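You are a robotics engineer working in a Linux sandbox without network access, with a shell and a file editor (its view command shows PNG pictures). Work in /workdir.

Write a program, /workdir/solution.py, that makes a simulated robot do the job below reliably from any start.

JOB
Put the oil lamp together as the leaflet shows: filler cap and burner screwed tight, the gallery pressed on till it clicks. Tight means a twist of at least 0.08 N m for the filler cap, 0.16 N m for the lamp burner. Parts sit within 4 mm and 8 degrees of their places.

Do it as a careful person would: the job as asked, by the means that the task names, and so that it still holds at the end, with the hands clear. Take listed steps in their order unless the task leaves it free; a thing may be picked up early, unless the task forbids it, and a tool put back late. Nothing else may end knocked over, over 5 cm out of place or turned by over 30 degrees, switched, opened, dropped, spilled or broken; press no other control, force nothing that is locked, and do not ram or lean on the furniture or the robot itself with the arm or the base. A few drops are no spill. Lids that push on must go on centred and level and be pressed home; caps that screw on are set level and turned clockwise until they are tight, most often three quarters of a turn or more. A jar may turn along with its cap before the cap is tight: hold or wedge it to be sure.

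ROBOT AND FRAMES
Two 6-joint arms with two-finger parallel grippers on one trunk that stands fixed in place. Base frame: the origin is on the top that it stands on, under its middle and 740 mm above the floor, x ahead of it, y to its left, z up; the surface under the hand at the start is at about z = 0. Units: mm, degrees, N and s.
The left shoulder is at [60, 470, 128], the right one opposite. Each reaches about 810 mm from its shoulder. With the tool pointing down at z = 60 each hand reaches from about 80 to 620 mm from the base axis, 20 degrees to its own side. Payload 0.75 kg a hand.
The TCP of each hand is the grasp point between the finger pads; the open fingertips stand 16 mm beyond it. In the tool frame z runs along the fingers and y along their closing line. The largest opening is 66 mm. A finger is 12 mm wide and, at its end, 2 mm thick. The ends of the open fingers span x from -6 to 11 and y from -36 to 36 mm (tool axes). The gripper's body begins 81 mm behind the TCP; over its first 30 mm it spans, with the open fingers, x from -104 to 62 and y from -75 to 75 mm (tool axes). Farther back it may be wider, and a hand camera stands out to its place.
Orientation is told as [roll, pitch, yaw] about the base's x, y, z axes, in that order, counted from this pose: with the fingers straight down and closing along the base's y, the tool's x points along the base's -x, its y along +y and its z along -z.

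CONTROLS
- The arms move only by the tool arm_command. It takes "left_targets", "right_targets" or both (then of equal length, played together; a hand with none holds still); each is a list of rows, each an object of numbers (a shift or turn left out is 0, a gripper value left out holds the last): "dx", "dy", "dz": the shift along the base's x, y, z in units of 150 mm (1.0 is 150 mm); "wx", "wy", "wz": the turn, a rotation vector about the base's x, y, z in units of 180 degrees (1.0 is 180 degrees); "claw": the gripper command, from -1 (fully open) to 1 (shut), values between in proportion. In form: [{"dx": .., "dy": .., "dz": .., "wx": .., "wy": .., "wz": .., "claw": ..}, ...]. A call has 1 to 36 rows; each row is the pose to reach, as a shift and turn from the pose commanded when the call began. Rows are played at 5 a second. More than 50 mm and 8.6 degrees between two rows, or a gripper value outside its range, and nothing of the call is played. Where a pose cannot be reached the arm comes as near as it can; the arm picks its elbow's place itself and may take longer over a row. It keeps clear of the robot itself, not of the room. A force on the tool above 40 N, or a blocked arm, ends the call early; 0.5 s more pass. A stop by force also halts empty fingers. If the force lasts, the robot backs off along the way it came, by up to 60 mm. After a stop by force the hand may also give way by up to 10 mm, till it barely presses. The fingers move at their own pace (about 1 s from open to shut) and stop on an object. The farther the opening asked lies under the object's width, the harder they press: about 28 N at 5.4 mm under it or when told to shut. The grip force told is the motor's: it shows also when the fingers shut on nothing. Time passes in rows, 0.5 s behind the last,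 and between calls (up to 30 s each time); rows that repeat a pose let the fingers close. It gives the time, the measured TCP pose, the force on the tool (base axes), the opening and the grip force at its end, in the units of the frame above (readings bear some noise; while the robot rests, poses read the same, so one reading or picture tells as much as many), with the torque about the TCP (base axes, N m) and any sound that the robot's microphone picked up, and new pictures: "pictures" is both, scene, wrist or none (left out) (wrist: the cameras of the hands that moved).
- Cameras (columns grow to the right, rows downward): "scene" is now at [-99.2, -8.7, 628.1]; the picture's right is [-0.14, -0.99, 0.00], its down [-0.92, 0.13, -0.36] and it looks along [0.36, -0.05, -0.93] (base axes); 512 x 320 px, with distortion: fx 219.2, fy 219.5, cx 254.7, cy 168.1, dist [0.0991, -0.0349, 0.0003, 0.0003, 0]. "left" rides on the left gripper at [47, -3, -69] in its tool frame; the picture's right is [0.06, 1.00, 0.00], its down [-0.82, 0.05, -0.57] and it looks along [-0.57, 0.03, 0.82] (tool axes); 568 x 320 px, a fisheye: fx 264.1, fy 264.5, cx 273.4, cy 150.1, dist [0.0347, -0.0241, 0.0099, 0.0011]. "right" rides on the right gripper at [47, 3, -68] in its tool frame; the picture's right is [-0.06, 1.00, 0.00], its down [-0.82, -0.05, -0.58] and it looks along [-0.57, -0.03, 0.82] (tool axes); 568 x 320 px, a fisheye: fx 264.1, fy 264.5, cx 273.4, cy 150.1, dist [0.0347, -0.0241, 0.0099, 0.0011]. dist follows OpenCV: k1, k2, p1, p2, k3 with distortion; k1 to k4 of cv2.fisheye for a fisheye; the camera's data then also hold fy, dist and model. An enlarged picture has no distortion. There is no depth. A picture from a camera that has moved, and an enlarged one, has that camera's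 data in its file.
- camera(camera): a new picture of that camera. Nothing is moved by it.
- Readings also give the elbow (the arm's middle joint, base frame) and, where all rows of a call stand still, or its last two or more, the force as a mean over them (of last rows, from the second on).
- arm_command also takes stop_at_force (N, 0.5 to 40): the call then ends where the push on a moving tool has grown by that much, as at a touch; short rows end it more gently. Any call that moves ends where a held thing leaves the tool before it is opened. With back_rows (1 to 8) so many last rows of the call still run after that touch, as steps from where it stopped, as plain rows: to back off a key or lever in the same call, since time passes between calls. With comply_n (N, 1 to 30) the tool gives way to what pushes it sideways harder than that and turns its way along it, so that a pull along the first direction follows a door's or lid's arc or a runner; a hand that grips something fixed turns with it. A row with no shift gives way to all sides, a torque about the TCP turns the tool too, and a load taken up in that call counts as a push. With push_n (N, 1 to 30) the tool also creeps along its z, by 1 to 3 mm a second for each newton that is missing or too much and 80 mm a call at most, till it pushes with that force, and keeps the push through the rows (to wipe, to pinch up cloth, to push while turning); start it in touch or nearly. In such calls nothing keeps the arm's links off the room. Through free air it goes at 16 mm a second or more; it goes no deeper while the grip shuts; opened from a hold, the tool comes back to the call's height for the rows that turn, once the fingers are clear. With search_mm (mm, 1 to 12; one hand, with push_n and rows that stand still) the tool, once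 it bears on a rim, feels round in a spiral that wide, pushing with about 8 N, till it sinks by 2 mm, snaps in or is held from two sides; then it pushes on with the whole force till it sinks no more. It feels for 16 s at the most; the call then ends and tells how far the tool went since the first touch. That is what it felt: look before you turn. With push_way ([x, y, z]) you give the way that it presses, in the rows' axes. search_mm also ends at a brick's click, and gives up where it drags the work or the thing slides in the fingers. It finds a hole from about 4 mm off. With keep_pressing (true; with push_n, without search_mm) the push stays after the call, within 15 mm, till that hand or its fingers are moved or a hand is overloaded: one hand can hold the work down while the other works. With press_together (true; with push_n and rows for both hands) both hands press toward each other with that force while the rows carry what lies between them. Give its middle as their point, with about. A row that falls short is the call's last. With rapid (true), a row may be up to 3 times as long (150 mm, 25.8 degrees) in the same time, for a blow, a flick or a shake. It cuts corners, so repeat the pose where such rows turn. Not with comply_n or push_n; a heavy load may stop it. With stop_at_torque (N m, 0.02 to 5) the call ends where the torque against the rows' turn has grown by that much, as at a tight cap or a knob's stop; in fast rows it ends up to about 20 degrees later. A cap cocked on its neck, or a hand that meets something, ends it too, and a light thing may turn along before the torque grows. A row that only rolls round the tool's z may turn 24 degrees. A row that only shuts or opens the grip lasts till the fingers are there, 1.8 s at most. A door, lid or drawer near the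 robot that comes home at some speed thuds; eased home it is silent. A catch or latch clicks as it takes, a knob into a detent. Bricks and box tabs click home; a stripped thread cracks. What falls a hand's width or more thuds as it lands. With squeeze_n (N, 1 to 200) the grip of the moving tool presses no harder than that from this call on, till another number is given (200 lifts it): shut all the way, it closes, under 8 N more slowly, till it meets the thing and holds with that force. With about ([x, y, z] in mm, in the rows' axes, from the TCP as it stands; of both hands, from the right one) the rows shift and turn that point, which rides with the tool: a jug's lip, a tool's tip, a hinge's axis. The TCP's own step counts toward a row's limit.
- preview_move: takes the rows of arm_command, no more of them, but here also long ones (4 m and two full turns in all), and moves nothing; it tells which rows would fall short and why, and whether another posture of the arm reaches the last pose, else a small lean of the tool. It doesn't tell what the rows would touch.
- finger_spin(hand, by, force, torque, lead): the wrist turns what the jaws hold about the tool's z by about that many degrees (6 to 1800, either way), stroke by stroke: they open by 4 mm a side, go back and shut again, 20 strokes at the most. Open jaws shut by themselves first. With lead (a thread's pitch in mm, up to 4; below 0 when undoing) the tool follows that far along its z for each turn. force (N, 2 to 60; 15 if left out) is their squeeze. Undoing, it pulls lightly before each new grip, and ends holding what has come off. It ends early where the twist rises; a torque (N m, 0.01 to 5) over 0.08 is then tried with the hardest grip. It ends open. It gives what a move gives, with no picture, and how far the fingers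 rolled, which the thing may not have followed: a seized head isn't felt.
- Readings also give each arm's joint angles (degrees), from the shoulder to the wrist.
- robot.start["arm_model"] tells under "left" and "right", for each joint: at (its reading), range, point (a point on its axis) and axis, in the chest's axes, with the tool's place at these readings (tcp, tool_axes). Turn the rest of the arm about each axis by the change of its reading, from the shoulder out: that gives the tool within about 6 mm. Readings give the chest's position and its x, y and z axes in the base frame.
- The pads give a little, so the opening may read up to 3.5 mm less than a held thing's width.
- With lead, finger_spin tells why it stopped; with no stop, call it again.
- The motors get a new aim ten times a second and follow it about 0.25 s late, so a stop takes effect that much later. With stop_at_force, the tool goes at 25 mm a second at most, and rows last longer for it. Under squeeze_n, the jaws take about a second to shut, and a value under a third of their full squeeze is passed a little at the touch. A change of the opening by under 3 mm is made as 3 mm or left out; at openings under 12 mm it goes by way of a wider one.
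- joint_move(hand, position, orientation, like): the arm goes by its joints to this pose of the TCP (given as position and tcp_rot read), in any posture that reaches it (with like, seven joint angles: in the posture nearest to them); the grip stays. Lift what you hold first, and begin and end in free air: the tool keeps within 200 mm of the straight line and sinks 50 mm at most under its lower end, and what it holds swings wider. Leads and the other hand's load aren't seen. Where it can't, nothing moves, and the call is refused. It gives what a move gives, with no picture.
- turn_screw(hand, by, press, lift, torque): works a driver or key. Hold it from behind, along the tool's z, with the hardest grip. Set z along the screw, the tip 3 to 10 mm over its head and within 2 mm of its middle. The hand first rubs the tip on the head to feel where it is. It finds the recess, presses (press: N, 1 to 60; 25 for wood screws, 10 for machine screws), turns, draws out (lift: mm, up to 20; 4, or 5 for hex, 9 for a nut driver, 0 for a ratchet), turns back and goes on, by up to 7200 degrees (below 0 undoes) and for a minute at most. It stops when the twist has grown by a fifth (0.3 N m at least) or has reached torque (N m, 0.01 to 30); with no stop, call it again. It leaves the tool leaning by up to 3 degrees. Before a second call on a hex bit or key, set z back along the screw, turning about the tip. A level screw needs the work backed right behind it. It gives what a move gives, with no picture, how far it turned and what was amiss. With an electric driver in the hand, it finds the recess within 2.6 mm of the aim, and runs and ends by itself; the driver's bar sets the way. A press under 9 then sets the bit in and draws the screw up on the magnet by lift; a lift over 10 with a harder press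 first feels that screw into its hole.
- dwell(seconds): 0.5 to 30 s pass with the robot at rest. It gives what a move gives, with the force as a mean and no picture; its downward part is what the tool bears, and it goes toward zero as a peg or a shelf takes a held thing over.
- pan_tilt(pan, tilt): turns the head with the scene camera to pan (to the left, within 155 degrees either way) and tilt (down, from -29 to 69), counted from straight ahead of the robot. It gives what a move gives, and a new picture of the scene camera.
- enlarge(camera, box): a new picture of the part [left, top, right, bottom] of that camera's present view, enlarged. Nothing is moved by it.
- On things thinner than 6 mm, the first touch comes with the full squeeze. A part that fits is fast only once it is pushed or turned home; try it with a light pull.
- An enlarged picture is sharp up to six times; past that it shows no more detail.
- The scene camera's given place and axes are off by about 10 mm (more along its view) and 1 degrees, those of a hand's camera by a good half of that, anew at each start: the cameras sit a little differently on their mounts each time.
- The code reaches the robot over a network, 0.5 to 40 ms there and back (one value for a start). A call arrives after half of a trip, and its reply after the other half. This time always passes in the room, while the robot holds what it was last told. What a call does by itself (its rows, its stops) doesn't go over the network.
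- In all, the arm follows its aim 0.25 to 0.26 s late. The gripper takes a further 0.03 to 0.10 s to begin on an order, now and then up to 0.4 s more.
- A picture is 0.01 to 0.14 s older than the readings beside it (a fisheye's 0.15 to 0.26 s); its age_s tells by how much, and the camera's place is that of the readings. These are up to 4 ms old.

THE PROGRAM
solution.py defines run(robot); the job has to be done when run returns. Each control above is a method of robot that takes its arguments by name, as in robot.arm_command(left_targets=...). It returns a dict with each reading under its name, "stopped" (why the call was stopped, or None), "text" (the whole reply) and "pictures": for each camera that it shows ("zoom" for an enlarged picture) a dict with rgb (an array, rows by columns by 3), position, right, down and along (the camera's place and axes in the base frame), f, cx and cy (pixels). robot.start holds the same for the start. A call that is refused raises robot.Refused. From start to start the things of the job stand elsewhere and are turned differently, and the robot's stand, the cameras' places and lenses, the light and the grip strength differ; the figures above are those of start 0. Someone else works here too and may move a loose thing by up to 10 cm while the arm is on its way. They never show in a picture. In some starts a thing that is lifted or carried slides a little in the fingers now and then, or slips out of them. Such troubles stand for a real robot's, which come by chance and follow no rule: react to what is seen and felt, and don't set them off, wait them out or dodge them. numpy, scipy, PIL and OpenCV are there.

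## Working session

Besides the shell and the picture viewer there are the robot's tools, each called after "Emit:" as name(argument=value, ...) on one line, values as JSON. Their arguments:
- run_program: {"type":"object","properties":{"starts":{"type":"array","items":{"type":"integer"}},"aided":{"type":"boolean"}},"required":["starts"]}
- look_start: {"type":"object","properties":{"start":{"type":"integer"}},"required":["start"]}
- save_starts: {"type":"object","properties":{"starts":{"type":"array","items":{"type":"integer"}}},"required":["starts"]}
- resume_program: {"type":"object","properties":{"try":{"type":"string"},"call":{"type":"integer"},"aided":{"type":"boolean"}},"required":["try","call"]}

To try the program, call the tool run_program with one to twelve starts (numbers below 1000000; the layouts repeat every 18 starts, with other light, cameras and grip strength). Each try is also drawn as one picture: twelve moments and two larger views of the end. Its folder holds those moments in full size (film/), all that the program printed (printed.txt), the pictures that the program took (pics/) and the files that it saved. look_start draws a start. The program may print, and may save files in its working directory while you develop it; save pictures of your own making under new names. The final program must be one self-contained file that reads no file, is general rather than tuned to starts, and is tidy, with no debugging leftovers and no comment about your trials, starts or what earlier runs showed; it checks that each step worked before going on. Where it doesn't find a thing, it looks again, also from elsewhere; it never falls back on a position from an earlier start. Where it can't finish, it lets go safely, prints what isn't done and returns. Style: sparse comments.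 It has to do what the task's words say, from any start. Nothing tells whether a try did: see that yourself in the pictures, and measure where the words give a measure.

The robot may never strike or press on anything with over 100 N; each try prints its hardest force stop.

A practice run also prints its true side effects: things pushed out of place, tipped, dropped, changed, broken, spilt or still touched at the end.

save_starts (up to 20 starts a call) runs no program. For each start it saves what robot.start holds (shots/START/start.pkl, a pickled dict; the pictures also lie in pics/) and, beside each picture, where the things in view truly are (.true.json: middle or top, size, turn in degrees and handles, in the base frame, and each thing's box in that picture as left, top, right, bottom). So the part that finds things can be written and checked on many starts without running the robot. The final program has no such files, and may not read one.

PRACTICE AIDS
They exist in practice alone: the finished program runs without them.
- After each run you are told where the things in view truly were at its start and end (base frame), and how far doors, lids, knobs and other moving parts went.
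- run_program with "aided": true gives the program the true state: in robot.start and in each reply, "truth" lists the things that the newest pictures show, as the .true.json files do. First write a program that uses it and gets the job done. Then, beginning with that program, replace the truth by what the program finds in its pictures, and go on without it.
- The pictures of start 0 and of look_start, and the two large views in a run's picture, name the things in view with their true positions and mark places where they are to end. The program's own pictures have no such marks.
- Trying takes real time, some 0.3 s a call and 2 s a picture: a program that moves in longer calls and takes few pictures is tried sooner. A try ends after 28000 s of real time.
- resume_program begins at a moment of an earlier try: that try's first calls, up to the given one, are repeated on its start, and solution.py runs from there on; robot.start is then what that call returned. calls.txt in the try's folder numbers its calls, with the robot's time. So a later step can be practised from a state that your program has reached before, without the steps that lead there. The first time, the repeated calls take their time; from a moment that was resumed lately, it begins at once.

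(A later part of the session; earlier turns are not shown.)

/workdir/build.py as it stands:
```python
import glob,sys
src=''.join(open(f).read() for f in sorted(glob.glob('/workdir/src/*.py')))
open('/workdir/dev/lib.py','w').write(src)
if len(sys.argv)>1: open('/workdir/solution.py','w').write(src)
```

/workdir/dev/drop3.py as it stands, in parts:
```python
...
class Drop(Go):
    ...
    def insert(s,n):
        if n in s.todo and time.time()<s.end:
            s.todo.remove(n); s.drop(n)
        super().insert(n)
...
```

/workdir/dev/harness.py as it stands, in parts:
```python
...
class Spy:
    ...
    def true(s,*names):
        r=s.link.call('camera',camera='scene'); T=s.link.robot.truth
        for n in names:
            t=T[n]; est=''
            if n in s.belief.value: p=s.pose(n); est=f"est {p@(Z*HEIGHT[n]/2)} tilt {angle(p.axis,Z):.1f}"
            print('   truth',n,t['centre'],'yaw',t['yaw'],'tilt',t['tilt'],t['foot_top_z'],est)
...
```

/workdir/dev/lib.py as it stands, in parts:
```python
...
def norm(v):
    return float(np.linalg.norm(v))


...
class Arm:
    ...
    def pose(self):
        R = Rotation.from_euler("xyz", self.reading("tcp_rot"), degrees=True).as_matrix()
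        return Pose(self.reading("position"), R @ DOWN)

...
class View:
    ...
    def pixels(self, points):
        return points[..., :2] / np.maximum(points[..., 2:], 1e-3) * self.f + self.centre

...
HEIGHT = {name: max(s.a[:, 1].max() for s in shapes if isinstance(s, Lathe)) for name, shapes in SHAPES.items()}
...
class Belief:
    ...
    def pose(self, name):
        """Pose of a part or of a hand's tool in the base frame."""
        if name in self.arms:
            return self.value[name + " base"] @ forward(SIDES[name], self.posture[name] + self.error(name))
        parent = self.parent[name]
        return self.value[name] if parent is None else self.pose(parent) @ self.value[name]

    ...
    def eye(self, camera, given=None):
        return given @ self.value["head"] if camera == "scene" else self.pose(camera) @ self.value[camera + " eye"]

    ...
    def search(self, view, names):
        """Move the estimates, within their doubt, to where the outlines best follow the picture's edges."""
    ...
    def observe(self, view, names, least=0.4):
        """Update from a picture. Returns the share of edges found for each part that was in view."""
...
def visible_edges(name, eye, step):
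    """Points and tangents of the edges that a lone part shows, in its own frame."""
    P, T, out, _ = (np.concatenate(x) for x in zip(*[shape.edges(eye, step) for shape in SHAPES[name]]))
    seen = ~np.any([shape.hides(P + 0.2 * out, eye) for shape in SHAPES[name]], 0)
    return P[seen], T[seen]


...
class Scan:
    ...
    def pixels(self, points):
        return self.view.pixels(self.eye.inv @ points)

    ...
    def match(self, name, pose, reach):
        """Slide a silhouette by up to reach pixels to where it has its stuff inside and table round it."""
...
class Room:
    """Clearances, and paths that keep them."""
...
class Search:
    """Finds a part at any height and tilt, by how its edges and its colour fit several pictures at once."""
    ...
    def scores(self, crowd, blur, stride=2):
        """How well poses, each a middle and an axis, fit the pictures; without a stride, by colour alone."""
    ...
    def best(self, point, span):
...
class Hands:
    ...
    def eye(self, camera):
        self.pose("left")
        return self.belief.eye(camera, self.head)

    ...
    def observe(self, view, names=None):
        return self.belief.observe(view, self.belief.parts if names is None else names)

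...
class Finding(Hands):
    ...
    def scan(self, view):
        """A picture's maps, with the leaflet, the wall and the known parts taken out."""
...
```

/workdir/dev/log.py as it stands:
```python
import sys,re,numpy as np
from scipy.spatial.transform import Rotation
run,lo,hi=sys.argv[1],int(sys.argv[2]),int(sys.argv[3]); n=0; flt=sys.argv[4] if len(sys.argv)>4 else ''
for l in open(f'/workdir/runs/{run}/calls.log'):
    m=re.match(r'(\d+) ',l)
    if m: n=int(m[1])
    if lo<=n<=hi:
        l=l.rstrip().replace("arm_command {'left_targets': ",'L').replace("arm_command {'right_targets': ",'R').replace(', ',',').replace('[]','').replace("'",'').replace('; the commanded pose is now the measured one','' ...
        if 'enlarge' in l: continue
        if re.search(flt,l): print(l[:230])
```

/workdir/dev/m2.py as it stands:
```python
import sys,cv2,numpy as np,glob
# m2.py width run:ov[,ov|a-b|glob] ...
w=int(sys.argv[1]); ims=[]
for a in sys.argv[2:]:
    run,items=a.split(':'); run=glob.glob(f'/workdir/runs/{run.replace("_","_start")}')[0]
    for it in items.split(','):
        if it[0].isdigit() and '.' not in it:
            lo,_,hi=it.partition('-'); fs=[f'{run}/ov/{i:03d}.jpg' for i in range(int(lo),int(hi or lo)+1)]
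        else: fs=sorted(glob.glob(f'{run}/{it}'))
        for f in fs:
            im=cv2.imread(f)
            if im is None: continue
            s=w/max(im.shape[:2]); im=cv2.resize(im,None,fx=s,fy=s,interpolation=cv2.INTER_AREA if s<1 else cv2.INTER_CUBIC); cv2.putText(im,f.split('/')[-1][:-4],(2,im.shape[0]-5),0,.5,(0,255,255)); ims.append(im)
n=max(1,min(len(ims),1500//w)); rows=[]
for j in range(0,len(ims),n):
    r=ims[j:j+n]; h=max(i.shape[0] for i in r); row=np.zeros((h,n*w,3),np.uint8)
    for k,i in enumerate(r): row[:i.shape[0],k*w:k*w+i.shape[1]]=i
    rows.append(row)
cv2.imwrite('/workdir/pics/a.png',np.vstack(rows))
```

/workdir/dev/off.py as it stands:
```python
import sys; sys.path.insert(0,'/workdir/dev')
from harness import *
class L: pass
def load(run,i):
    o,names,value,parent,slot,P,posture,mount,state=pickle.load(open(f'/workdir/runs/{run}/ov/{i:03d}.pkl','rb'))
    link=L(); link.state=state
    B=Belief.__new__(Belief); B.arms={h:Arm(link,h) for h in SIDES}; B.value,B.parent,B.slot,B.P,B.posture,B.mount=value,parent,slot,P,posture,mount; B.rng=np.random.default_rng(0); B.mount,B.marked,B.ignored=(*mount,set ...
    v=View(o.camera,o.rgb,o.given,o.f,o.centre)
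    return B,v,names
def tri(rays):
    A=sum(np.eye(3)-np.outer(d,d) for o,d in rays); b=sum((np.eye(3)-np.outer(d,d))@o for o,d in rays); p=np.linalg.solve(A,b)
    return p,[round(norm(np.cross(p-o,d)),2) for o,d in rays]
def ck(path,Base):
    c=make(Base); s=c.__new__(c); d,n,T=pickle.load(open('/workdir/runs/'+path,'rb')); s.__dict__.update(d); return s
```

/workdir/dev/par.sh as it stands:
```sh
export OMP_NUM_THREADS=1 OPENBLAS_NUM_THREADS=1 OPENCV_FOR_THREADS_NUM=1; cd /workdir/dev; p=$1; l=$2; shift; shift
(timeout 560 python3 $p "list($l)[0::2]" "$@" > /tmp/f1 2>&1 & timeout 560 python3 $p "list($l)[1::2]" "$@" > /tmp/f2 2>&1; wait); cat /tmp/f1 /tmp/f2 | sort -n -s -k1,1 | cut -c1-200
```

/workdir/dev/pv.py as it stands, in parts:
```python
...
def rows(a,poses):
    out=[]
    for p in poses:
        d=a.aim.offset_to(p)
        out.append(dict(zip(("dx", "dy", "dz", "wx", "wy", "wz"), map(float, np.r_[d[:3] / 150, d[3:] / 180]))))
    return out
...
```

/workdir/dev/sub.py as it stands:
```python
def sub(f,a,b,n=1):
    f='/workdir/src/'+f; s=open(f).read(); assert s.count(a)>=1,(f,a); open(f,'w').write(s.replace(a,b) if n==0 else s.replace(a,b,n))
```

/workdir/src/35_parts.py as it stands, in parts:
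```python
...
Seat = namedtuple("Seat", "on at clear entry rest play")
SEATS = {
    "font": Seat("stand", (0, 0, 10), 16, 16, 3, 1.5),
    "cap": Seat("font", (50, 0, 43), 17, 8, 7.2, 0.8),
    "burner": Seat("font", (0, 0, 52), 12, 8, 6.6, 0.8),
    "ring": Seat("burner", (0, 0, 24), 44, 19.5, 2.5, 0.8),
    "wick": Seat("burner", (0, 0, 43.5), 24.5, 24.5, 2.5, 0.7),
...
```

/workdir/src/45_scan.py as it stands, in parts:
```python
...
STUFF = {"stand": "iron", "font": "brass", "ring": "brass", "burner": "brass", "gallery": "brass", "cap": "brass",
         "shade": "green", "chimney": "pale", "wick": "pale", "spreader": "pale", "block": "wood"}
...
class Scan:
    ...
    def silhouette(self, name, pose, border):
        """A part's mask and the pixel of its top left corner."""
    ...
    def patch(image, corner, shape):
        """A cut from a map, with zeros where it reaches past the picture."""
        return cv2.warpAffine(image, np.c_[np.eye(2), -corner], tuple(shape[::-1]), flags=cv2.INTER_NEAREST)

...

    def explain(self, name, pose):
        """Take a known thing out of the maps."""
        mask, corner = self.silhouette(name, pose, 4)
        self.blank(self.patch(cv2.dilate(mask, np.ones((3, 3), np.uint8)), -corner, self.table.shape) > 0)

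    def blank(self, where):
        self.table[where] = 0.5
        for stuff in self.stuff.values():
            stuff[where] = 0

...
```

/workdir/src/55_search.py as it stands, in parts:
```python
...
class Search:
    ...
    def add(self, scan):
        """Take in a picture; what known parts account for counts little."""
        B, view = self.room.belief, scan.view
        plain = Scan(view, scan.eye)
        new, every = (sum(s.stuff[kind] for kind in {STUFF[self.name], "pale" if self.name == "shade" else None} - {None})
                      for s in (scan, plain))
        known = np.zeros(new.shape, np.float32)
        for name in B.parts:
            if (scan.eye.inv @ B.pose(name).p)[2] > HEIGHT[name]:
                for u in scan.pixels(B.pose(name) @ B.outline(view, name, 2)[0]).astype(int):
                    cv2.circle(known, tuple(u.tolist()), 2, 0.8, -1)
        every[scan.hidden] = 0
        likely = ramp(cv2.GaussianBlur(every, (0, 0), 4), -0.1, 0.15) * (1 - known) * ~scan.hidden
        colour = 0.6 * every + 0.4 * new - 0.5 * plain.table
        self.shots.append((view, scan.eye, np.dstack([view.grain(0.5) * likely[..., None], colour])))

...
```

```bash
cd /workdir && cat > dev/t16.py <<'E'
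"""replay examine groups of run 048: t16.py 'range' """
from off import *
import re,glob
def groups(pat='048_*',only=('spreader',)):
    out=[]
    for d in sorted(glob.glob('/workdir/runs/'+pat)):
        run=d.split('/')[-1]; ovs=[]; pend=[]
        for l in open(d+'/calls.log'):
            m=re.match(r'   ov(\d+) (\w+)',l)
            if m: ovs.append(int(m[1]))
            elif l.startswith('# examine'):
                m=re.match(r'# examine (\w+) \[(.*)\] (\S+) (\w+)',l); g=[run,m[1],np.array(m[2].split(),float),float(m[3]),ovs,None]; ovs=[]
                if m[1] in only:
                    out.append(g); pend.append(g)
                    if m[4]=='True':
                        for p in pend: p[5]=g[4][-1]
                        pend=[]
            elif l.startswith('#'): ovs=[]
    return out
class F(Finding):
    def __init__(s,B): s.belief=B; s.arms=B.arms; s.room=Room(B); s.landmarks={}
def trial(i,g):
    run,n,pt,span,ovs,last=g
    B,v,_=load(run,last); B.observe(v,B.parts); true=B.pose(n); c=true@(Z*HEIGHT[n]/2)
    if run=='048_start26': c=np.array([342,22,7.]); true=None
    S=None; res=[]; t0=time.time()
    for k in ovs:
        B,v,_=load(run,k)
        if n in B.value: continue
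        B.observe(v,B.parts); J=F(B); S=S or Search(n,J.room); S.room=J.room; S.add(J.scan(v))
        if len(S.shots)>1 and len(S.shots) in VIEWS:
            sc,q=S.best(pt,span); d=norm(q@S.middle-c)
            res.append(f"{sc:.2f} d{d:.0f}"+(f" ({S.scores(np.r_[c,true.axis][None],S.size/100,1)[0]:.2f})" if true and d>5 and np.abs(c-pt)[:2].max()<span+10 else ''))
    print(i,run[-2:],n[:3],'IN ' if np.abs(c-pt)[:2].max()<span+10 else 'out',f'{span:.0f}',' | '.join(res),f'{time.time()-t0:.0f}s',flush=True)
VIEWS=(2,3,4)
if __name__=='__main__':
    G=groups(only=sys.argv[2].split(',') if len(sys.argv)>2 else ('spreader',))
    for i in eval(sys.argv[1]):
        if i<len(G): trial(i,G[i])
E
cd dev; python3 -c "
from t16 import *
for i,g in enumerate(groups()): print(i,g[0][-2:],g[2],int(g[3]),len(g[4]),g[5])"
```

```text
0 18 [  41.2 -194.3    9.5] 48 3 201
1 19 [ 303.4 -153.3    9.5] 48 3 162
2 21 [255.  303.9   9.5] 48 3 144
3 21 [255.4 306.1   9.5] 48 3 149
4 23 [256.   62.2   9.5] 48 4 244
5 23 [317.7 -43.6 100. ] 108 7 244
6 23 [11.2 51.8  9.5] 48 7 244
7 23 [  5.8 -47.    9.5] 48 6 244
8 23 [-46.5  -0.7   9.5] 48 6 244
9 23 [-145.  -337.8    9.5] 48 4 244
10 23 [157.7 515.3   9.5] 48 7 244
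11 23 [159.2 429.3   9.5] 48 7 244
12 23 [256.   62.9   9.5] 48 4 244
13 23 [317.5 -42.8 100. ] 108 7 244
14 23 [ 3.4 51.9  9.5] 48 7 244
15 23 [  6.  -46.9   9.5] 48 6 244
16 23 [-47.2   0.7   9.5] 48 6 244
17 23 [-141.9 -339.1    9.5] 48 4 244
18 23 [159.8 516.    9.5] 48 7 244
19 23 [146.3 416.6   9.5] 48 7 244
20 23 [256.2  63.1   9.5] 48 4 244
21 23 [317.5 -42.8 100. ] 108 7 244
22 25 [307.6 167.3   9.5] 48 3 116
23 25 [251.6 138.1   9.5] 48 3 140
24 26 [-126.6 -217.7    9.5] 48 4 286
25 26 [282.5  82.  100. ] 108 7 286
26 26 [ 3.5 49.3  9.5] 48 3 286
27 28 [260.6 -98.5   9.5] 48 5 139
28 30 [14.9 50.3  9.5] 48 7 143
29 30 [340.5 -64.6 100. ] 108 7 143
30 30 [279.9 -74.7  20. ] 108 3 143
```

```bash
cd /workdir && time bash dev/par.sh t16.py '[0,1,2,3,4,5,12,13,22,23,24,25,26,27,29,30]'
```

```text
0 18 spr IN  49 0.78 d1 6s
1 19 spr IN  49 0.62 d1 5s
2 21 spr IN  49 0.73 d3 4s
3 21 spr IN  49 0.76 d1 3s
4 23 spr IN  49 0.28 d47 (0.02) | 0.25 d47 (0.03) 13s
5 23 spr IN  109 0.40 d176 (0.12) | 0.38 d6 (0.30) | 0.36 d6 (0.30) 32s
12 23 spr IN  49 0.32 d50 (0.01) | 0.24 d44 (0.02) 12s
13 23 spr IN  109 0.39 d167 (0.13) | 0.38 d1 | 0.47 d1 30s
22 25 spr IN  49 0.69 d1 5s
23 25 spr IN  49 0.61 d1 5s
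24 26 spr out 49 0.19 d514 | 0.10 d514 8s
25 26 spr IN  109 0.45 d166 | 0.37 d167 | 0.28 d157 30s
26 26 spr out 49 0.58 d333 4s
27 28 spr IN  49 0.38 d13 (0.44) | 0.49 d2 13s
29 30 spr IN  109 0.38 d169 (0.31) | 0.37 d154 (0.19) | 0.33 d169 (0.14) 30s
30 30 spr IN  109 0.40 d15 (0.45) 8s
real	2m8.702s
user	3m20.854s
sys	0m7.132s
```

```bash
cd /workdir/dev && cat > t17.py <<'E'
from t16 import *
G=groups(); rows=[]
for i in map(int,sys.argv[1:]):
    run,n,pt,span,ovs,last=G[i]
    B,v,_=load(run,last); B.observe(v,B.parts); true=B.pose(n); row=[]
    for k in ovs:
        B,v,_=load(run,k)
        if n in B.value or len(row)==4: continue
        B.observe(v,B.parts); J=F(B); S=Search(n,J.room); S.add(J.scan(v)); _,eye,maps=S.shots[0]
        u=v.pixels(eye.inv@(true@S.middle)).astype(int); im=v.rgb.copy(); P,_=visible_edges(n,true.inv@eye.p,2)
        col=np.dstack([np.clip(maps[...,2],0,1)*255,np.linalg.norm(maps[...,:2],axis=2).clip(0,1)*255,np.clip(-maps[...,2],0,1)*255]).astype(np.uint8)
        for p in v.pixels(eye.inv@(true@P)): cv2.circle(im,tuple(int(x) for x in p),0,(255,0,255),-1)
        row+=[cv2.resize(cv2.getRectSubPix(m,(150,150),tuple(map(float,u))),(240,240)) for m in (im,col)]
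    rows.append(np.hstack(row+[0*row[0]]*(4-len(row))))
rows+=[0*rows[0]]*(len(rows)%2)
cv2.imwrite('/workdir/pics/a.png',np.vstack(rows)[...,::-1])
E
python3 t17.py 4 27 30 1 && echo ok
```

```text
ok
```

View /workdir/pics/a.png

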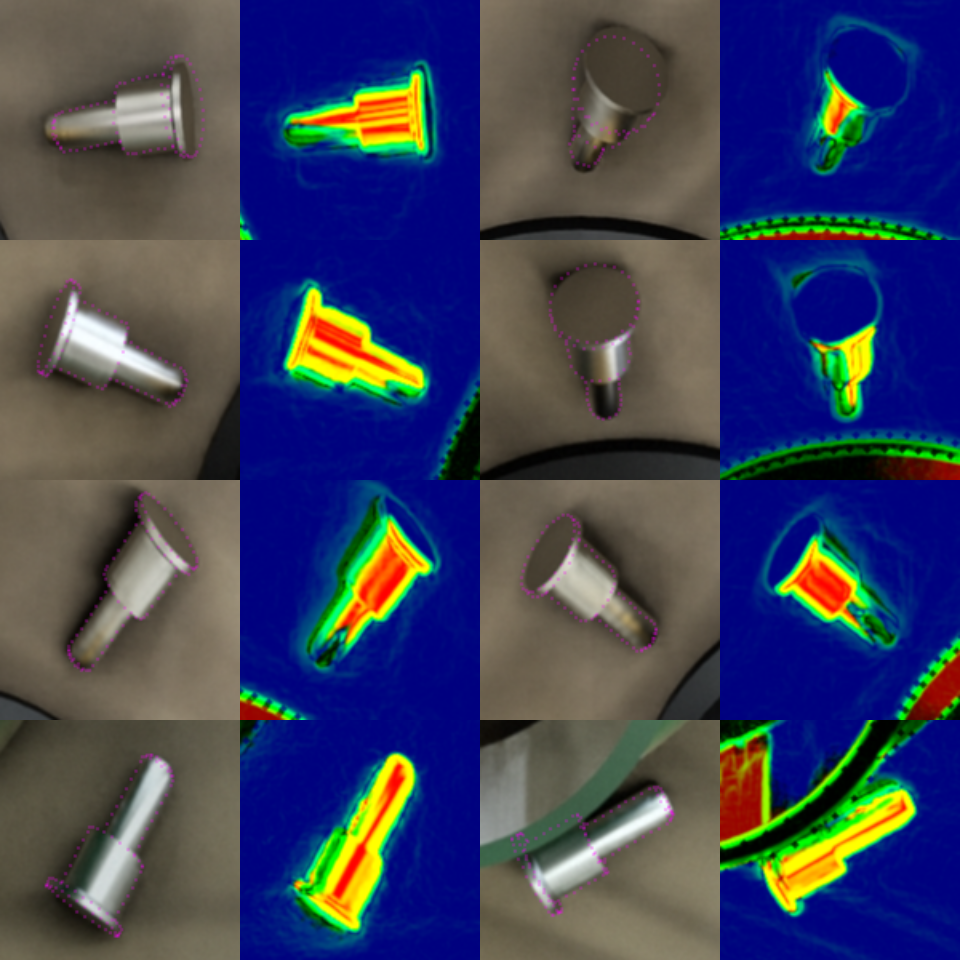

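```bash
cd /workdir && cat > /tmp/e.py <<'E'
import sys; sys.path.insert(0,'/workdir/dev')
from sub import sub
sub('55_search.py','''        known = np.zeros(new.shape, np.float32)
        for name in B.parts:
            if (scan.eye.inv @ B.pose(name).p)[2] > HEIGHT[name]:
''','''        known, trust = np.zeros_like(new), np.ones_like(new)
        for name in B.parts:
            if (scan.eye.inv @ B.pose(name).p)[2] > HEIGHT[name]:
                trust[scan.covered(name, B.pose(name))] = STUFF[name] == "brass" or STUFF[self.name] != "pale"
''')
sub('55_search.py','''        every[scan.hidden] = 0
''','''        every *= trust * ~scan.hidden
''')
sub('55_search.py','''        colour = 0.6 * every + 0.4 * new - 0.5 * plain.table
''','''        colour = 0.6 * every + 0.4 * new - (0.15 if self.name == "spreader" else 0.5) * plain.table
''')
sub('45_scan.py','''    def explain(self, name, pose):
        """Take a known thing out of the maps."""
        mask, corner = self.silhouette(name, pose, 4)
        self.blank(self.patch(cv2.dilate(mask, np.ones((3, 3), np.uint8)), -corner, self.table.shape) > 0)
''','''    def covered(self, name, pose):
        mask, corner = self.silhouette(name, pose, 4)
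        return self.patch(cv2.dilate(mask, np.ones((3, 3), np.uint8)), -corner, self.table.shape) > 0

    def explain(self, name, pose):
        """Take a known thing out of the maps."""
        self.blank(self.covered(name, pose))
''')
E
python3 /tmp/e.py && python3 build.py && time bash dev/par.sh t16.py '[0,1,2,4,5,6,7,8,9,10,11,12,13,22,23,24,25,26,27,28,29,30]'; grep -h -B1 "^# examine.*True" runs/048_*/calls.log | grep -v "^--" | paste - - | python3 -c "
import sys,re,collections
D=collections.defaultdict(list)
for l in sys.stdin:
    n=re.search(r'examine (\w+)',l)[1]; m=re.search(n[:3]+r'(\d+)',l); D[n].append(int(m[1]) if m else -1)
for n in D: print(n,sorted(D[n]))"
```

```text
0 18 spr IN  49 0.80 d1 6s
1 19 spr IN  49 0.63 d1 5s
2 21 spr IN  49 0.76 d3 3s
4 23 spr IN  49 0.44 d3 | 0.43 d2 11s
5 23 spr IN  109 0.36 d135 (0.12) | 0.39 d6 (0.31) | 0.37 d6 (0.30) 27s
6 23 spr out 49 0.50 d245 | 0.40 d250 | 0.38 d248 11s
7 23 spr out 49 0.39 d269 | 0.32 d273 | 0.26 d228 11s
8 23 spr out 49 0.38 d274 | 0.29 d297 | 0.30 d270 12s
9 23 spr out 49 0.16 d590 | 0.09 d586 7s
10 23 spr out 49 0.58 d450 | 0.48 d524 | 0.45 d507 12s
11 23 spr out 49 0.47 d432 | 0.48 d433 | 0.47 d437 12s
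12 23 spr IN  49 0.43 d2 | 0.43 d2 12s
13 23 spr IN  109 0.35 d64 (0.13) | 0.40 d2 | 0.49 d1 28s
22 25 spr IN  49 0.72 d1 5s
23 25 spr IN  49 0.64 d1 6s
24 26 spr out 49 0.26 d514 | 0.17 d514 6s
25 26 spr IN  109 0.32 d124 | 0.33 d144 | 0.26 d154 30s
26 26 spr out 49 0.58 d335 3s
27 28 spr IN  49 0.53 d1 | 0.54 d2 13s
28 30 spr out 49 0.42 d242 | 0.41 d248 | 0.39 d243 13s
29 30 spr IN  109 0.37 d2 | 0.29 d2 | 0.22 d206 (0.15) 32s
30 30 spr IN  109 0.59 d1 8s
font [71, 73, 75, 76, 76, 80, 80, 80]
cap [85, 87, 88, 89, 90, 90, 90, 96]
burner [49, 56, 67, 68, 77, 78, 81, 84]
ring [83, 84, 85, 86, 87, 89, 89, 89, 89, 92]
wick [82, 85, 85, 87, 87, 89, 89, 93, 94, 95, 95, 95, 95, 96, 96]
spreader [60, 76, 80, 84, 85, 87, 91, 92, 93, 93]
gallery [78, 82, 85, 85, 86, 87, 88, 90]
chimney [53, 61, 63, 66, 71, 73, 76]
shade [72, 73, 78, 79, 83]
real	2m56.328s
user	4m23.703s
sys	0m7.793s
```

```bash
cd /workdir && python3 dev/log.py 048_start18 592 745 'grasp|squeeze|ov' | cut -c1-170 | head -40; python3 dev/m2.py 370 048_18:118-125
```

```text
# grasp wick left 54
   ov133 left f1191 fon100 bur90 rin94 wic97
   ov134 left f968 fon100 bur91 rin97 wic96 chi56
607 L2,squeeze_n: 200} 824.2 [219.2,-32.8,104.9] [1.9,-22.2,-123.0] F [1.2,-2.6,0.5] T [-0.09,-0.16,0.04] o 25.9 25.1 
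# recover 134 ,line 2393,in attempt |     self.fetch(name) |     ~~~~~~~~~~^^^^^^ |   File "/workdir/dev/lib.py",line 2151,in fetch |     return self.take(name,plan) |   
   ov135 right f589
   ov136 right f590 sta98
   ov137 right f1517 wic34
   ov138 right f522
   ov139 right f472 sta84 fon67 bur66 rin47
   ov140 right f471 sta89 fon66 bur74 rin52 spr82
   ov141 right f1375 sta98 fon88 bur67 rin57 wic95
# grasp wick left 70
   ov142 left f1277 sta67 fon68 bur72 rin56 wic97
   ov143 left f933 sta87 fon73 bur79 rin60 wic99
645 L2,squeeze_n: 200} 891.1 [215.1,-29.6,103.9] [-1.1,7.4,54.3] F [-0.5,0.6,-1.2] T [0.02,0.03,0.0] o 26.3 24.9 
# recover 143 ,line 2393,in attempt |     self.fetch(name) |     ~~~~~~~~~~^^^^^^ |   File "/workdir/dev/lib.py",line 2151,in fetch |     return self.take(name,plan) |   
   ov144 left f593
   ov145 left f519
   ov146 left f1146 wic25
   ov147 left f521
   ov148 right f472 sta47 fon68 bur72 rin51
   ov149 right f479 sta84 fon54 bur70 rin50 spr85
   ov150 right f1352 sta93 fon88 bur60 rin43 wic34
   ov151 right f414 sta67 fon48 bur70 rin43
   ov152 right f1012 fon76 bur71 rin34 wic87
# grasp wick right 70
   ov153 right f1017 sta44 bur69 rin71 wic99
   ov154 right f737 sta60 bur72 rin56 wic97
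698 R2,squeeze_n: 200} 986.3 [221.8,-30.8,106.0] [0.5,8.3,47.1] F [-2.3,-5.2,-2.3] T [0.22,-0.04,0.02] o 26.6 25.1 
# recover 154 ,line 2393,in attempt |     self.fetch(name) |     ~~~~~~~~~~^^^^^^ |   File "/workdir/dev/lib.py",line 2151,in fetch |     return self.take(name,plan) |   
   ov155 right f593
   ov156 right f584 sta95
   ov157 right f1510 wic32
   ov158 right f583
   ov159 right f474 sta51 fon68 bur73 rin52
   ov160 right f473 sta72 fon53 bur65 rin56 spr82
   ov161 right f1284 sta88 fon75 bur67 rin45 wic95
# grasp wick left 70
   ov162 left f1223 sta83 fon58 bur67 rin43 wic98
```

```bash
cd /workdir && python3 dev/m2.py 370 048_18:133,134,140-143,153,154 && echo ok
```

```text
ok
```

View /workdir/pics/a.png

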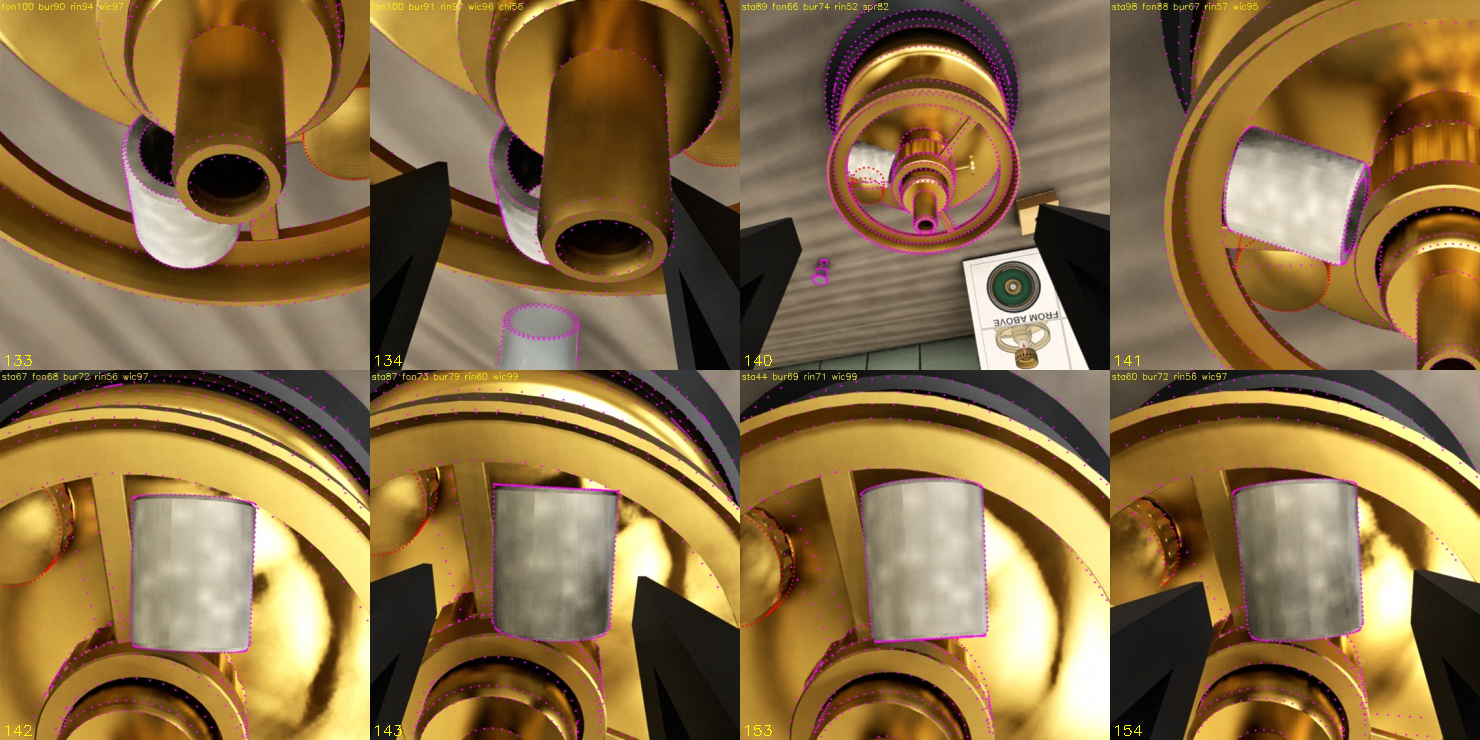

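```bash
cd /workdir && python3 dev/log.py 048_start30 844 1275 '^#' | grep -v "^# recover" | sed 's/# joint chimney//; s/truth//' | cut -c1-120 | head -64; python3 dev/log.py 048_start30 820 822 '^#'
```

```text
# grasp chimney right 54
 right [ 3.9 59.3  0.7]  [338.0,-63.0,249.0] t1 [174.0,325.0] est [339.6 -63.1 248.1]
 right [ 2.6 47.6  0.2]  [342.0,-63.0,238.0] t1 [162.0,313.0] est [343.7 -62.5 236.2]
 left [ 4.  49.   1.1]  [342.0,-63.0,238.0] t1 [162.0,313.0] est [344.6 -63.  237.8]
 right [ 0.3 26.8  0.4]  [339.0,-64.0,215.0] t1 [140.0,291.0] est [341.6 -64.2 215.5]
 left [ 1.7 26.1  0.8]  [339.0,-64.0,215.0] t1 [140.0,291.0] est [341.7 -65.2 214.8]
 right [ 2.3 14.   0.5]  [341.0,-62.0,203.0] t2 [128.0,279.0] est [343.8 -63.2 202.7]
 left [ 0.8 13.4  0.2]  [341.0,-62.0,203.0] t2 [128.0,279.0] est [343.4 -63.4 202.2]
 right [ 3.1 27.3  0.2]  [337.0,-62.0,217.0] t2 [142.0,293.0] est [339.7 -62.3 216.1]
 left [ 3.6 28.   0.6]  [337.0,-62.0,217.0] t2 [141.0,293.0] est [339.5 -62.6 216.8]
 right [ 2.8 14.   0.9]  [339.0,-62.0,203.0] t1 [128.0,279.0] est [342.1 -62.1 202.8]
 left [ 1.4 13.7  0.4]  [339.0,-62.0,203.0] t1 [128.0,279.0] est [341.3 -62.8 202.5]
 right [ 1.2 27.9  0.2]  [339.0,-62.0,217.0] t1 [142.0,293.0] est [341.3 -63.6 216.7]
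 left [ 1.3 28.2  0.5]  [339.0,-62.0,217.0] t1 [142.0,293.0] est [341.2 -63.8 217. ]
 right [ 2.6 13.9  1. ]  [341.0,-63.0,203.0] t1 [128.0,279.0] est [343.5 -64.2 202.6]
 left [ 1.8 13.5  0.4]  [341.0,-63.0,203.0] t1 [128.0,279.0] est [343.4 -64.4 202.3]
 right [ 0.5 30.4  0.2]  [339.0,-62.0,220.0] t1 [145.0,295.0] est [341.8 -63.5 219.2]
 left [ 0.8 30.8  0.3]  [339.0,-62.0,220.0] t1 [144.0,295.0] est [341.6 -63.4 219.6]
 right [ 4.  14.2  0.9]  [341.0,-60.0,203.0] t0 [128.0,279.0] est [343.9 -61.9 202.9]
 left [ 3.  13.8  0.5]  [341.0,-60.0,203.0] t0 [128.0,279.0] est [343.7 -62.  202.6]
 right [ 1.3 58.3  0.3]  [343.0,-63.0,248.0] t0 [173.0,323.0] est [343.  -64.5 247.1]
 right [ 1.5 46.8  0.3]  [341.0,-62.0,236.0] t0 [161.0,312.0] est [341.2 -63.3 235.6]
 left [ 1.6 47.9  0.1]  [341.0,-62.0,237.0] t0 [161.0,312.0] est [340.9 -63.5 236.7]
 right [ 1.2 29.8  0.3]  [342.0,-61.0,218.0] t1 [143.0,294.0] est [342.2 -63.2 218.6]
 left [ 0.9 29.2  0.2]  [342.0,-61.0,218.0] t1 [143.0,294.0] est [342.1 -63.3 218. ]
 right [ 1.9 14.5  0.9]  [343.0,-63.0,203.0] t1 [128.0,279.0] est [343.6 -65.5 203.3]
 left [ 1.2 14.2  1.1]  [343.0,-63.0,203.0] t1 [128.0,279.0] est [343.2 -65.2 203. ]
 right [ 3.  28.6  0.1]  [340.0,-62.0,218.0] t1 [143.0,293.0] est [339.7 -63.9 217.4]
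 left [ 3.4 29.   0.4]  [340.0,-62.0,218.0] t1 [143.0,293.0] est [339.7 -64.3 217.8]
 right [ 1.1 14.3  0.9]  [342.0,-61.0,203.0] t1 [128.0,279.0] est [341.9 -63.5 203.1]
 left [ 1.1 14.1  1. ]  [342.0,-61.0,203.0] t1 [128.0,279.0] est [342.1 -63.4 202.8]
 right [ 2.2 25.8  0.4]  [341.0,-63.0,215.0] t1 [140.0,290.0] est [341.8 -65.3 214.6]
 left [ 2.7 25.9  0.6]  [341.0,-63.0,215.0] t1 [140.0,290.0] est [341.4 -65.4 214.7]
 right [ 2.2 14.2  1.1]  [343.0,-63.0,203.0] t1 [128.0,279.0] est [343.5 -66.  203. ]
 left [ 2.6 13.6  1.1]  [343.0,-63.0,203.0] t1 [128.0,279.0] est [343.6 -65.8 202.4]
 right [ 1.1 30.7  0.7]  [342.0,-62.0,221.0] t1 [145.0,296.0] est [342.7 -63.9 219.5]
 left [ 1.7 31.8  1.3]  [342.0,-62.0,221.0] t1 [145.0,296.0] est [342.6 -63.8 220.5]
 right [ 2.6 14.9  0.8]  [344.0,-61.0,204.0] t0 [129.0,279.0] est [344.4 -63.2 203.6]
 left [ 2.1 14.6  0.4]  [344.0,-61.0,204.0] t0 [129.0,279.0] est [344.3 -63.2 203.4]
# grasp chimney right 30
 right [ 0.4 58.2  0.5]  [339.0,-65.0,247.0] t1 [171.0,322.0] est [341.6 -64.  247. ]
 right [ 2.1 48.   0.2]  [340.0,-63.0,236.0] t1 [161.0,312.0] est [341.7 -62.8 236.8]
 left [ 0.6 47.8  0.2]  [340.0,-64.0,236.0] t1 [161.0,312.0] est [341.6 -64.2 236.6]
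 right [ 1.5 25.6  0.1]  [341.0,-62.0,215.0] t1 [139.0,290.0] est [343.2 -62.8 214.4]
 left [ 1.3 25.4  0.4]  [341.0,-62.0,215.0] t1 [139.0,290.0] est [343.4 -63.6 214.2]
 right [ 2.1 14.1  1.4]  [340.0,-63.0,203.0] t2 [127.0,279.0] est [343.  -64.3 202.8]
 left [ 0.3 13.4  0.7]  [340.0,-63.0,203.0] t2 [127.0,279.0] est [342.3 -64.5 202.2]
 right [ 1.7 33.   0.4]  [341.0,-62.0,223.0] t2 [147.0,298.0] est [343.7 -64.  221.8]
 left [ 1.5 33.6  0.7]  [341.0,-62.0,223.0] t2 [147.0,298.0] est [343.5 -64.  222.4]
 right [ 4.3 14.2  1. ]  [342.0,-61.0,203.0] t1 [128.0,279.0] est [345.1 -62.2 203.1]
 left [ 4.2 13.9  0.9]  [342.0,-61.0,203.0] t1 [128.0,279.0] est [345.6 -62.9 202.7]
 right [ 2.1 24.7  0.3]  [337.0,-61.0,214.0] t1 [139.0,290.0] est [340.4 -62.5 213.5]
 left [ 2.6 25.2  0.3]  [337.0,-61.0,214.0] t1 [139.0,290.0] est [340.1 -63.1 214. ]
 right [ 1.7 14.   1.3]  [338.0,-62.0,203.0] t2 [127.0,279.0] est [341.6 -63.8 202.8]
 left [ 1.1 13.4  0.8]  [338.0,-62.0,203.0] t2 [127.0,279.0] est [341.2 -64.  202.3]
 right [ 1.  31.7  0.3]  [337.0,-62.0,221.0] t1 [145.0,297.0] est [340.8 -64.  220.5]
 left [ 1.8 32.   0.7]  [337.0,-62.0,221.0] t1 [145.0,297.0] est [340.6 -64.2 220.8]
 right [ 3.2 13.9  1.1]  [340.0,-62.0,203.0] t1 [128.0,279.0] est [344.2 -64.5 202.7]
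 left [ 1.5 13.5  0.6]  [340.0,-62.0,203.0] t1 [128.0,279.0] est [343.3 -64.6 202.3]
 right [ 0.5 53.3  0.3]  [337.0,-61.0,243.0] t1 [168.0,318.0] est [341.3 -63.  242.1]
 right [ 0.5 47.7  0.2]  [336.0,-62.0,237.0] t1 [162.0,313.0] est [341.  -63.7 236.5]
 left [ 1.5 48.8  0.8]  [336.0,-62.0,237.0] t1 [162.0,313.0] est [340.9 -63.7 237.6]
 right [ 0.6 28.1  0.2]  [336.0,-62.0,217.0] t0 [142.0,292.0] est [340.8 -63.8 216.9]
 left [ 1.4 27.6  0.5]  [336.0,-62.0,217.0] t0 [142.0,292.0] est [340.3 -63.9 216.4]
```

```bash
cd /workdir && cat > dev/t18.py <<'E'
import sys,re,numpy as np
from scipy.spatial.transform import Rotation
run,lo,hi,L=sys.argv[1],int(sys.argv[2]),int(sys.argv[3]),float(sys.argv[4]); n=0; loc=None; hand=sys.argv[5]; row=[]
for l in open(f'/workdir/runs/{run}/calls.log'):
    m=re.match(r'(\d+) ',l)
    if m: n=int(m[1])
    if not lo<=n<=hi: continue
    if l.startswith('# joint'): print(' '.join(row)); row=[]; print('   ',l[8:].split('truth')[0],l.split('truth')[1][:26])
    if f"'{hand}_targets'" in l:
        v=[np.array(eval(x)) for x in re.findall(r'\[[-\d., ]+\]',l)[:3]]; R=Rotation.from_euler('xyz',v[1],degrees=True).as_matrix()
        if loc is None: loc=R.T@[0,0,-L]; o=v[0]+R@loc
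        f=v[0]+R@loc-o; row.append(f'{f[0]:.1f},{f[1]:.1f},{f[2]:.0f}'+(f'F{v[2][2]:.0f}' if v[2][2]>8 else ''))
E
python3 dev/t18.py 048_start30 872 937 125 right | grep -v '^$'
```

```text
0.0,0.0,0 -0.5,2.3,-1 -1.0,2.5,-6 -0.7,1.6,-9 0.7,2.5,-9F8 1.3,2.7,-9F8
    chimney right [ 2.3 14.   0.5]   [341.0, -62.0, 203.0] t2 
    chimney left [ 0.8 13.4  0.2]   [341.0, -62.0, 203.0] t2 
1.1,2.3,-8 0.5,2.5,2 -1.8,3.1,6
    chimney right [ 3.1 27.3  0.2]   [337.0, -62.0, 217.0] t2 
    chimney left [ 3.6 28.   0.6]   [337.0, -62.0, 217.0] t2 
0.1,1.1,3 0.5,1.3,2 0.8,0.7,0 0.5,1.2,-1 0.7,1.4,-2 0.5,2.0,-4 0.3,2.4,-6 -0.7,3.1,-8 -0.4,3.5,-8 -0.1,3.8,-8 1.3,4.9,-8F11 1.6,5.1,-8F12
    chimney right [ 2.8 14.   0.9]   [339.0, -62.0, 203.0] t1 
    chimney left [ 1.4 13.7  0.4]   [339.0, -62.0, 203.0] t1 
2.3,5.2,-8 2.9,4.1,4 2.4,4.2,6
    chimney right [ 1.2 27.9  0.2]   [339.0, -62.0, 217.0] t1 
    chimney left [ 1.3 28.2  0.5]   [339.0, -62.0, 217.0] t1 
3.0,3.0,3 5.6,2.1,3 5.6,1.7,2 4.1,1.2,-0 5.4,1.5,-1 4.7,2.8,-3 3.4,3.6,-8 3.2,4.1,-8 4.4,4.2,-8 4.7,4.6,-8F8 5.3,4.9,-8 5.6,5.1,-8F11
    chimney right [ 2.6 13.9  1. ]   [341.0, -63.0, 203.0] t1 
    chimney left [ 1.8 13.5  0.4]   [341.0, -63.0, 203.0] t1 
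6.2,4.6,-8 5.4,4.6,4 4.4,4.8,9
    chimney right [ 0.5 30.4  0.2]   [339.0, -62.0, 220.0] t1 
    chimney left [ 0.8 30.8  0.3]   [339.0, -62.0, 220.0] t1 
5.2,5.7,7 5.3,6.0,4 6.3,4.9,2 6.5,3.9,0 6.5,5.1,-1 5.4,6.0,-3 5.0,5.9,-5 4.7,5.6,-7 5.7,6.0,-8 6.7,6.6,-8F8 7.2,7.4,-8F10
    chimney right [ 4.  14.2  0.9]   [341.0, -60.0, 203.0] t0 
    chimney left [ 3.  13.8  0.5]   [341.0, -60.0, 203.0] t0 
```

```bash
cd /workdir && cat > dev/t19.py <<'E'
import sys,re,glob,collections,numpy as np
exec(re.search(r'SEATS = \{.*?\n\}',open('/workdir/src/35_parts.py').read(),re.S)[0].replace('Seat(','('))
D=collections.defaultdict(list)
for d in sorted(sum([glob.glob(f'/workdir/runs/{p}_*') for p in sys.argv[1:]],[])):
    cnt=collections.Counter(); last={}; one=0
    for l in open(d+'/calls.log'):
        if re.match(r"\d+ arm_command \{'\w+': 1\}",l): one+=1
        elif re.match(r"\d+ arm_command",l): one=0
        m=re.match(r'# joint (\w+) \w+ \[(.*?)\]',l)
        if m:
            g=np.array(m[2].split(),float)
            if one>=3 and g[1]<SEATS[m[1]][3]+8 and not last.get(m[1]): cnt[m[1]]+=1; last[m[1]]=g[1]<=SEATS[m[1]][4]
            one=0
    for n in cnt: D[n].append(cnt[n])
for n in SEATS: print(n,sorted(D[n]))
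E
python3 dev/t19.py 042 043 047 048
```

```text
font [1, 1, 1, 1, 1, 1, 1, 1, 1, 1, 1, 1, 1, 1, 1, 1, 1, 1, 1, 1, 1, 1, 1, 1, 1, 1, 1, 1, 1, 1, 1]
cap [1, 1, 1, 1, 1, 1, 1, 1, 1, 1, 1, 1, 1, 1, 1, 1, 1, 1, 1, 1, 1, 1, 1, 1, 1, 1, 1, 1, 2, 28]
burner [1, 1, 1, 1, 1, 1, 1, 1, 1, 1, 1, 1, 1, 1, 1, 1, 1, 1, 1, 1, 1, 1, 1, 1, 1, 1, 1]
ring [1, 1, 1, 1, 1, 1, 1, 1, 1, 1, 1, 1, 1, 1, 1, 1, 1, 1, 1, 1, 1, 1, 1, 1, 1, 1, 1]
wick [1, 1, 1, 1, 1, 1, 1, 1, 1, 1, 1, 1, 1, 1, 1, 1, 1, 1, 1, 1, 1, 1, 1, 1, 1, 2]
spreader [1, 1, 1, 1, 1, 1, 1, 1, 1, 1, 1, 1, 1, 1, 1, 1, 1, 1, 1, 1, 1, 1]
gallery [1, 1, 1, 1, 1, 1, 1, 1, 1, 1, 1, 1, 1, 1, 1, 1, 1, 1, 1, 1, 1, 2, 2]
chimney [1, 1, 1, 1, 1, 1, 1, 1, 1, 1, 2, 2, 2, 2, 2, 2, 3, 6, 15]
shade [1, 1, 1, 1, 1, 1, 1, 1, 1, 1, 1, 1, 1, 1, 1, 1, 1, 1]
```

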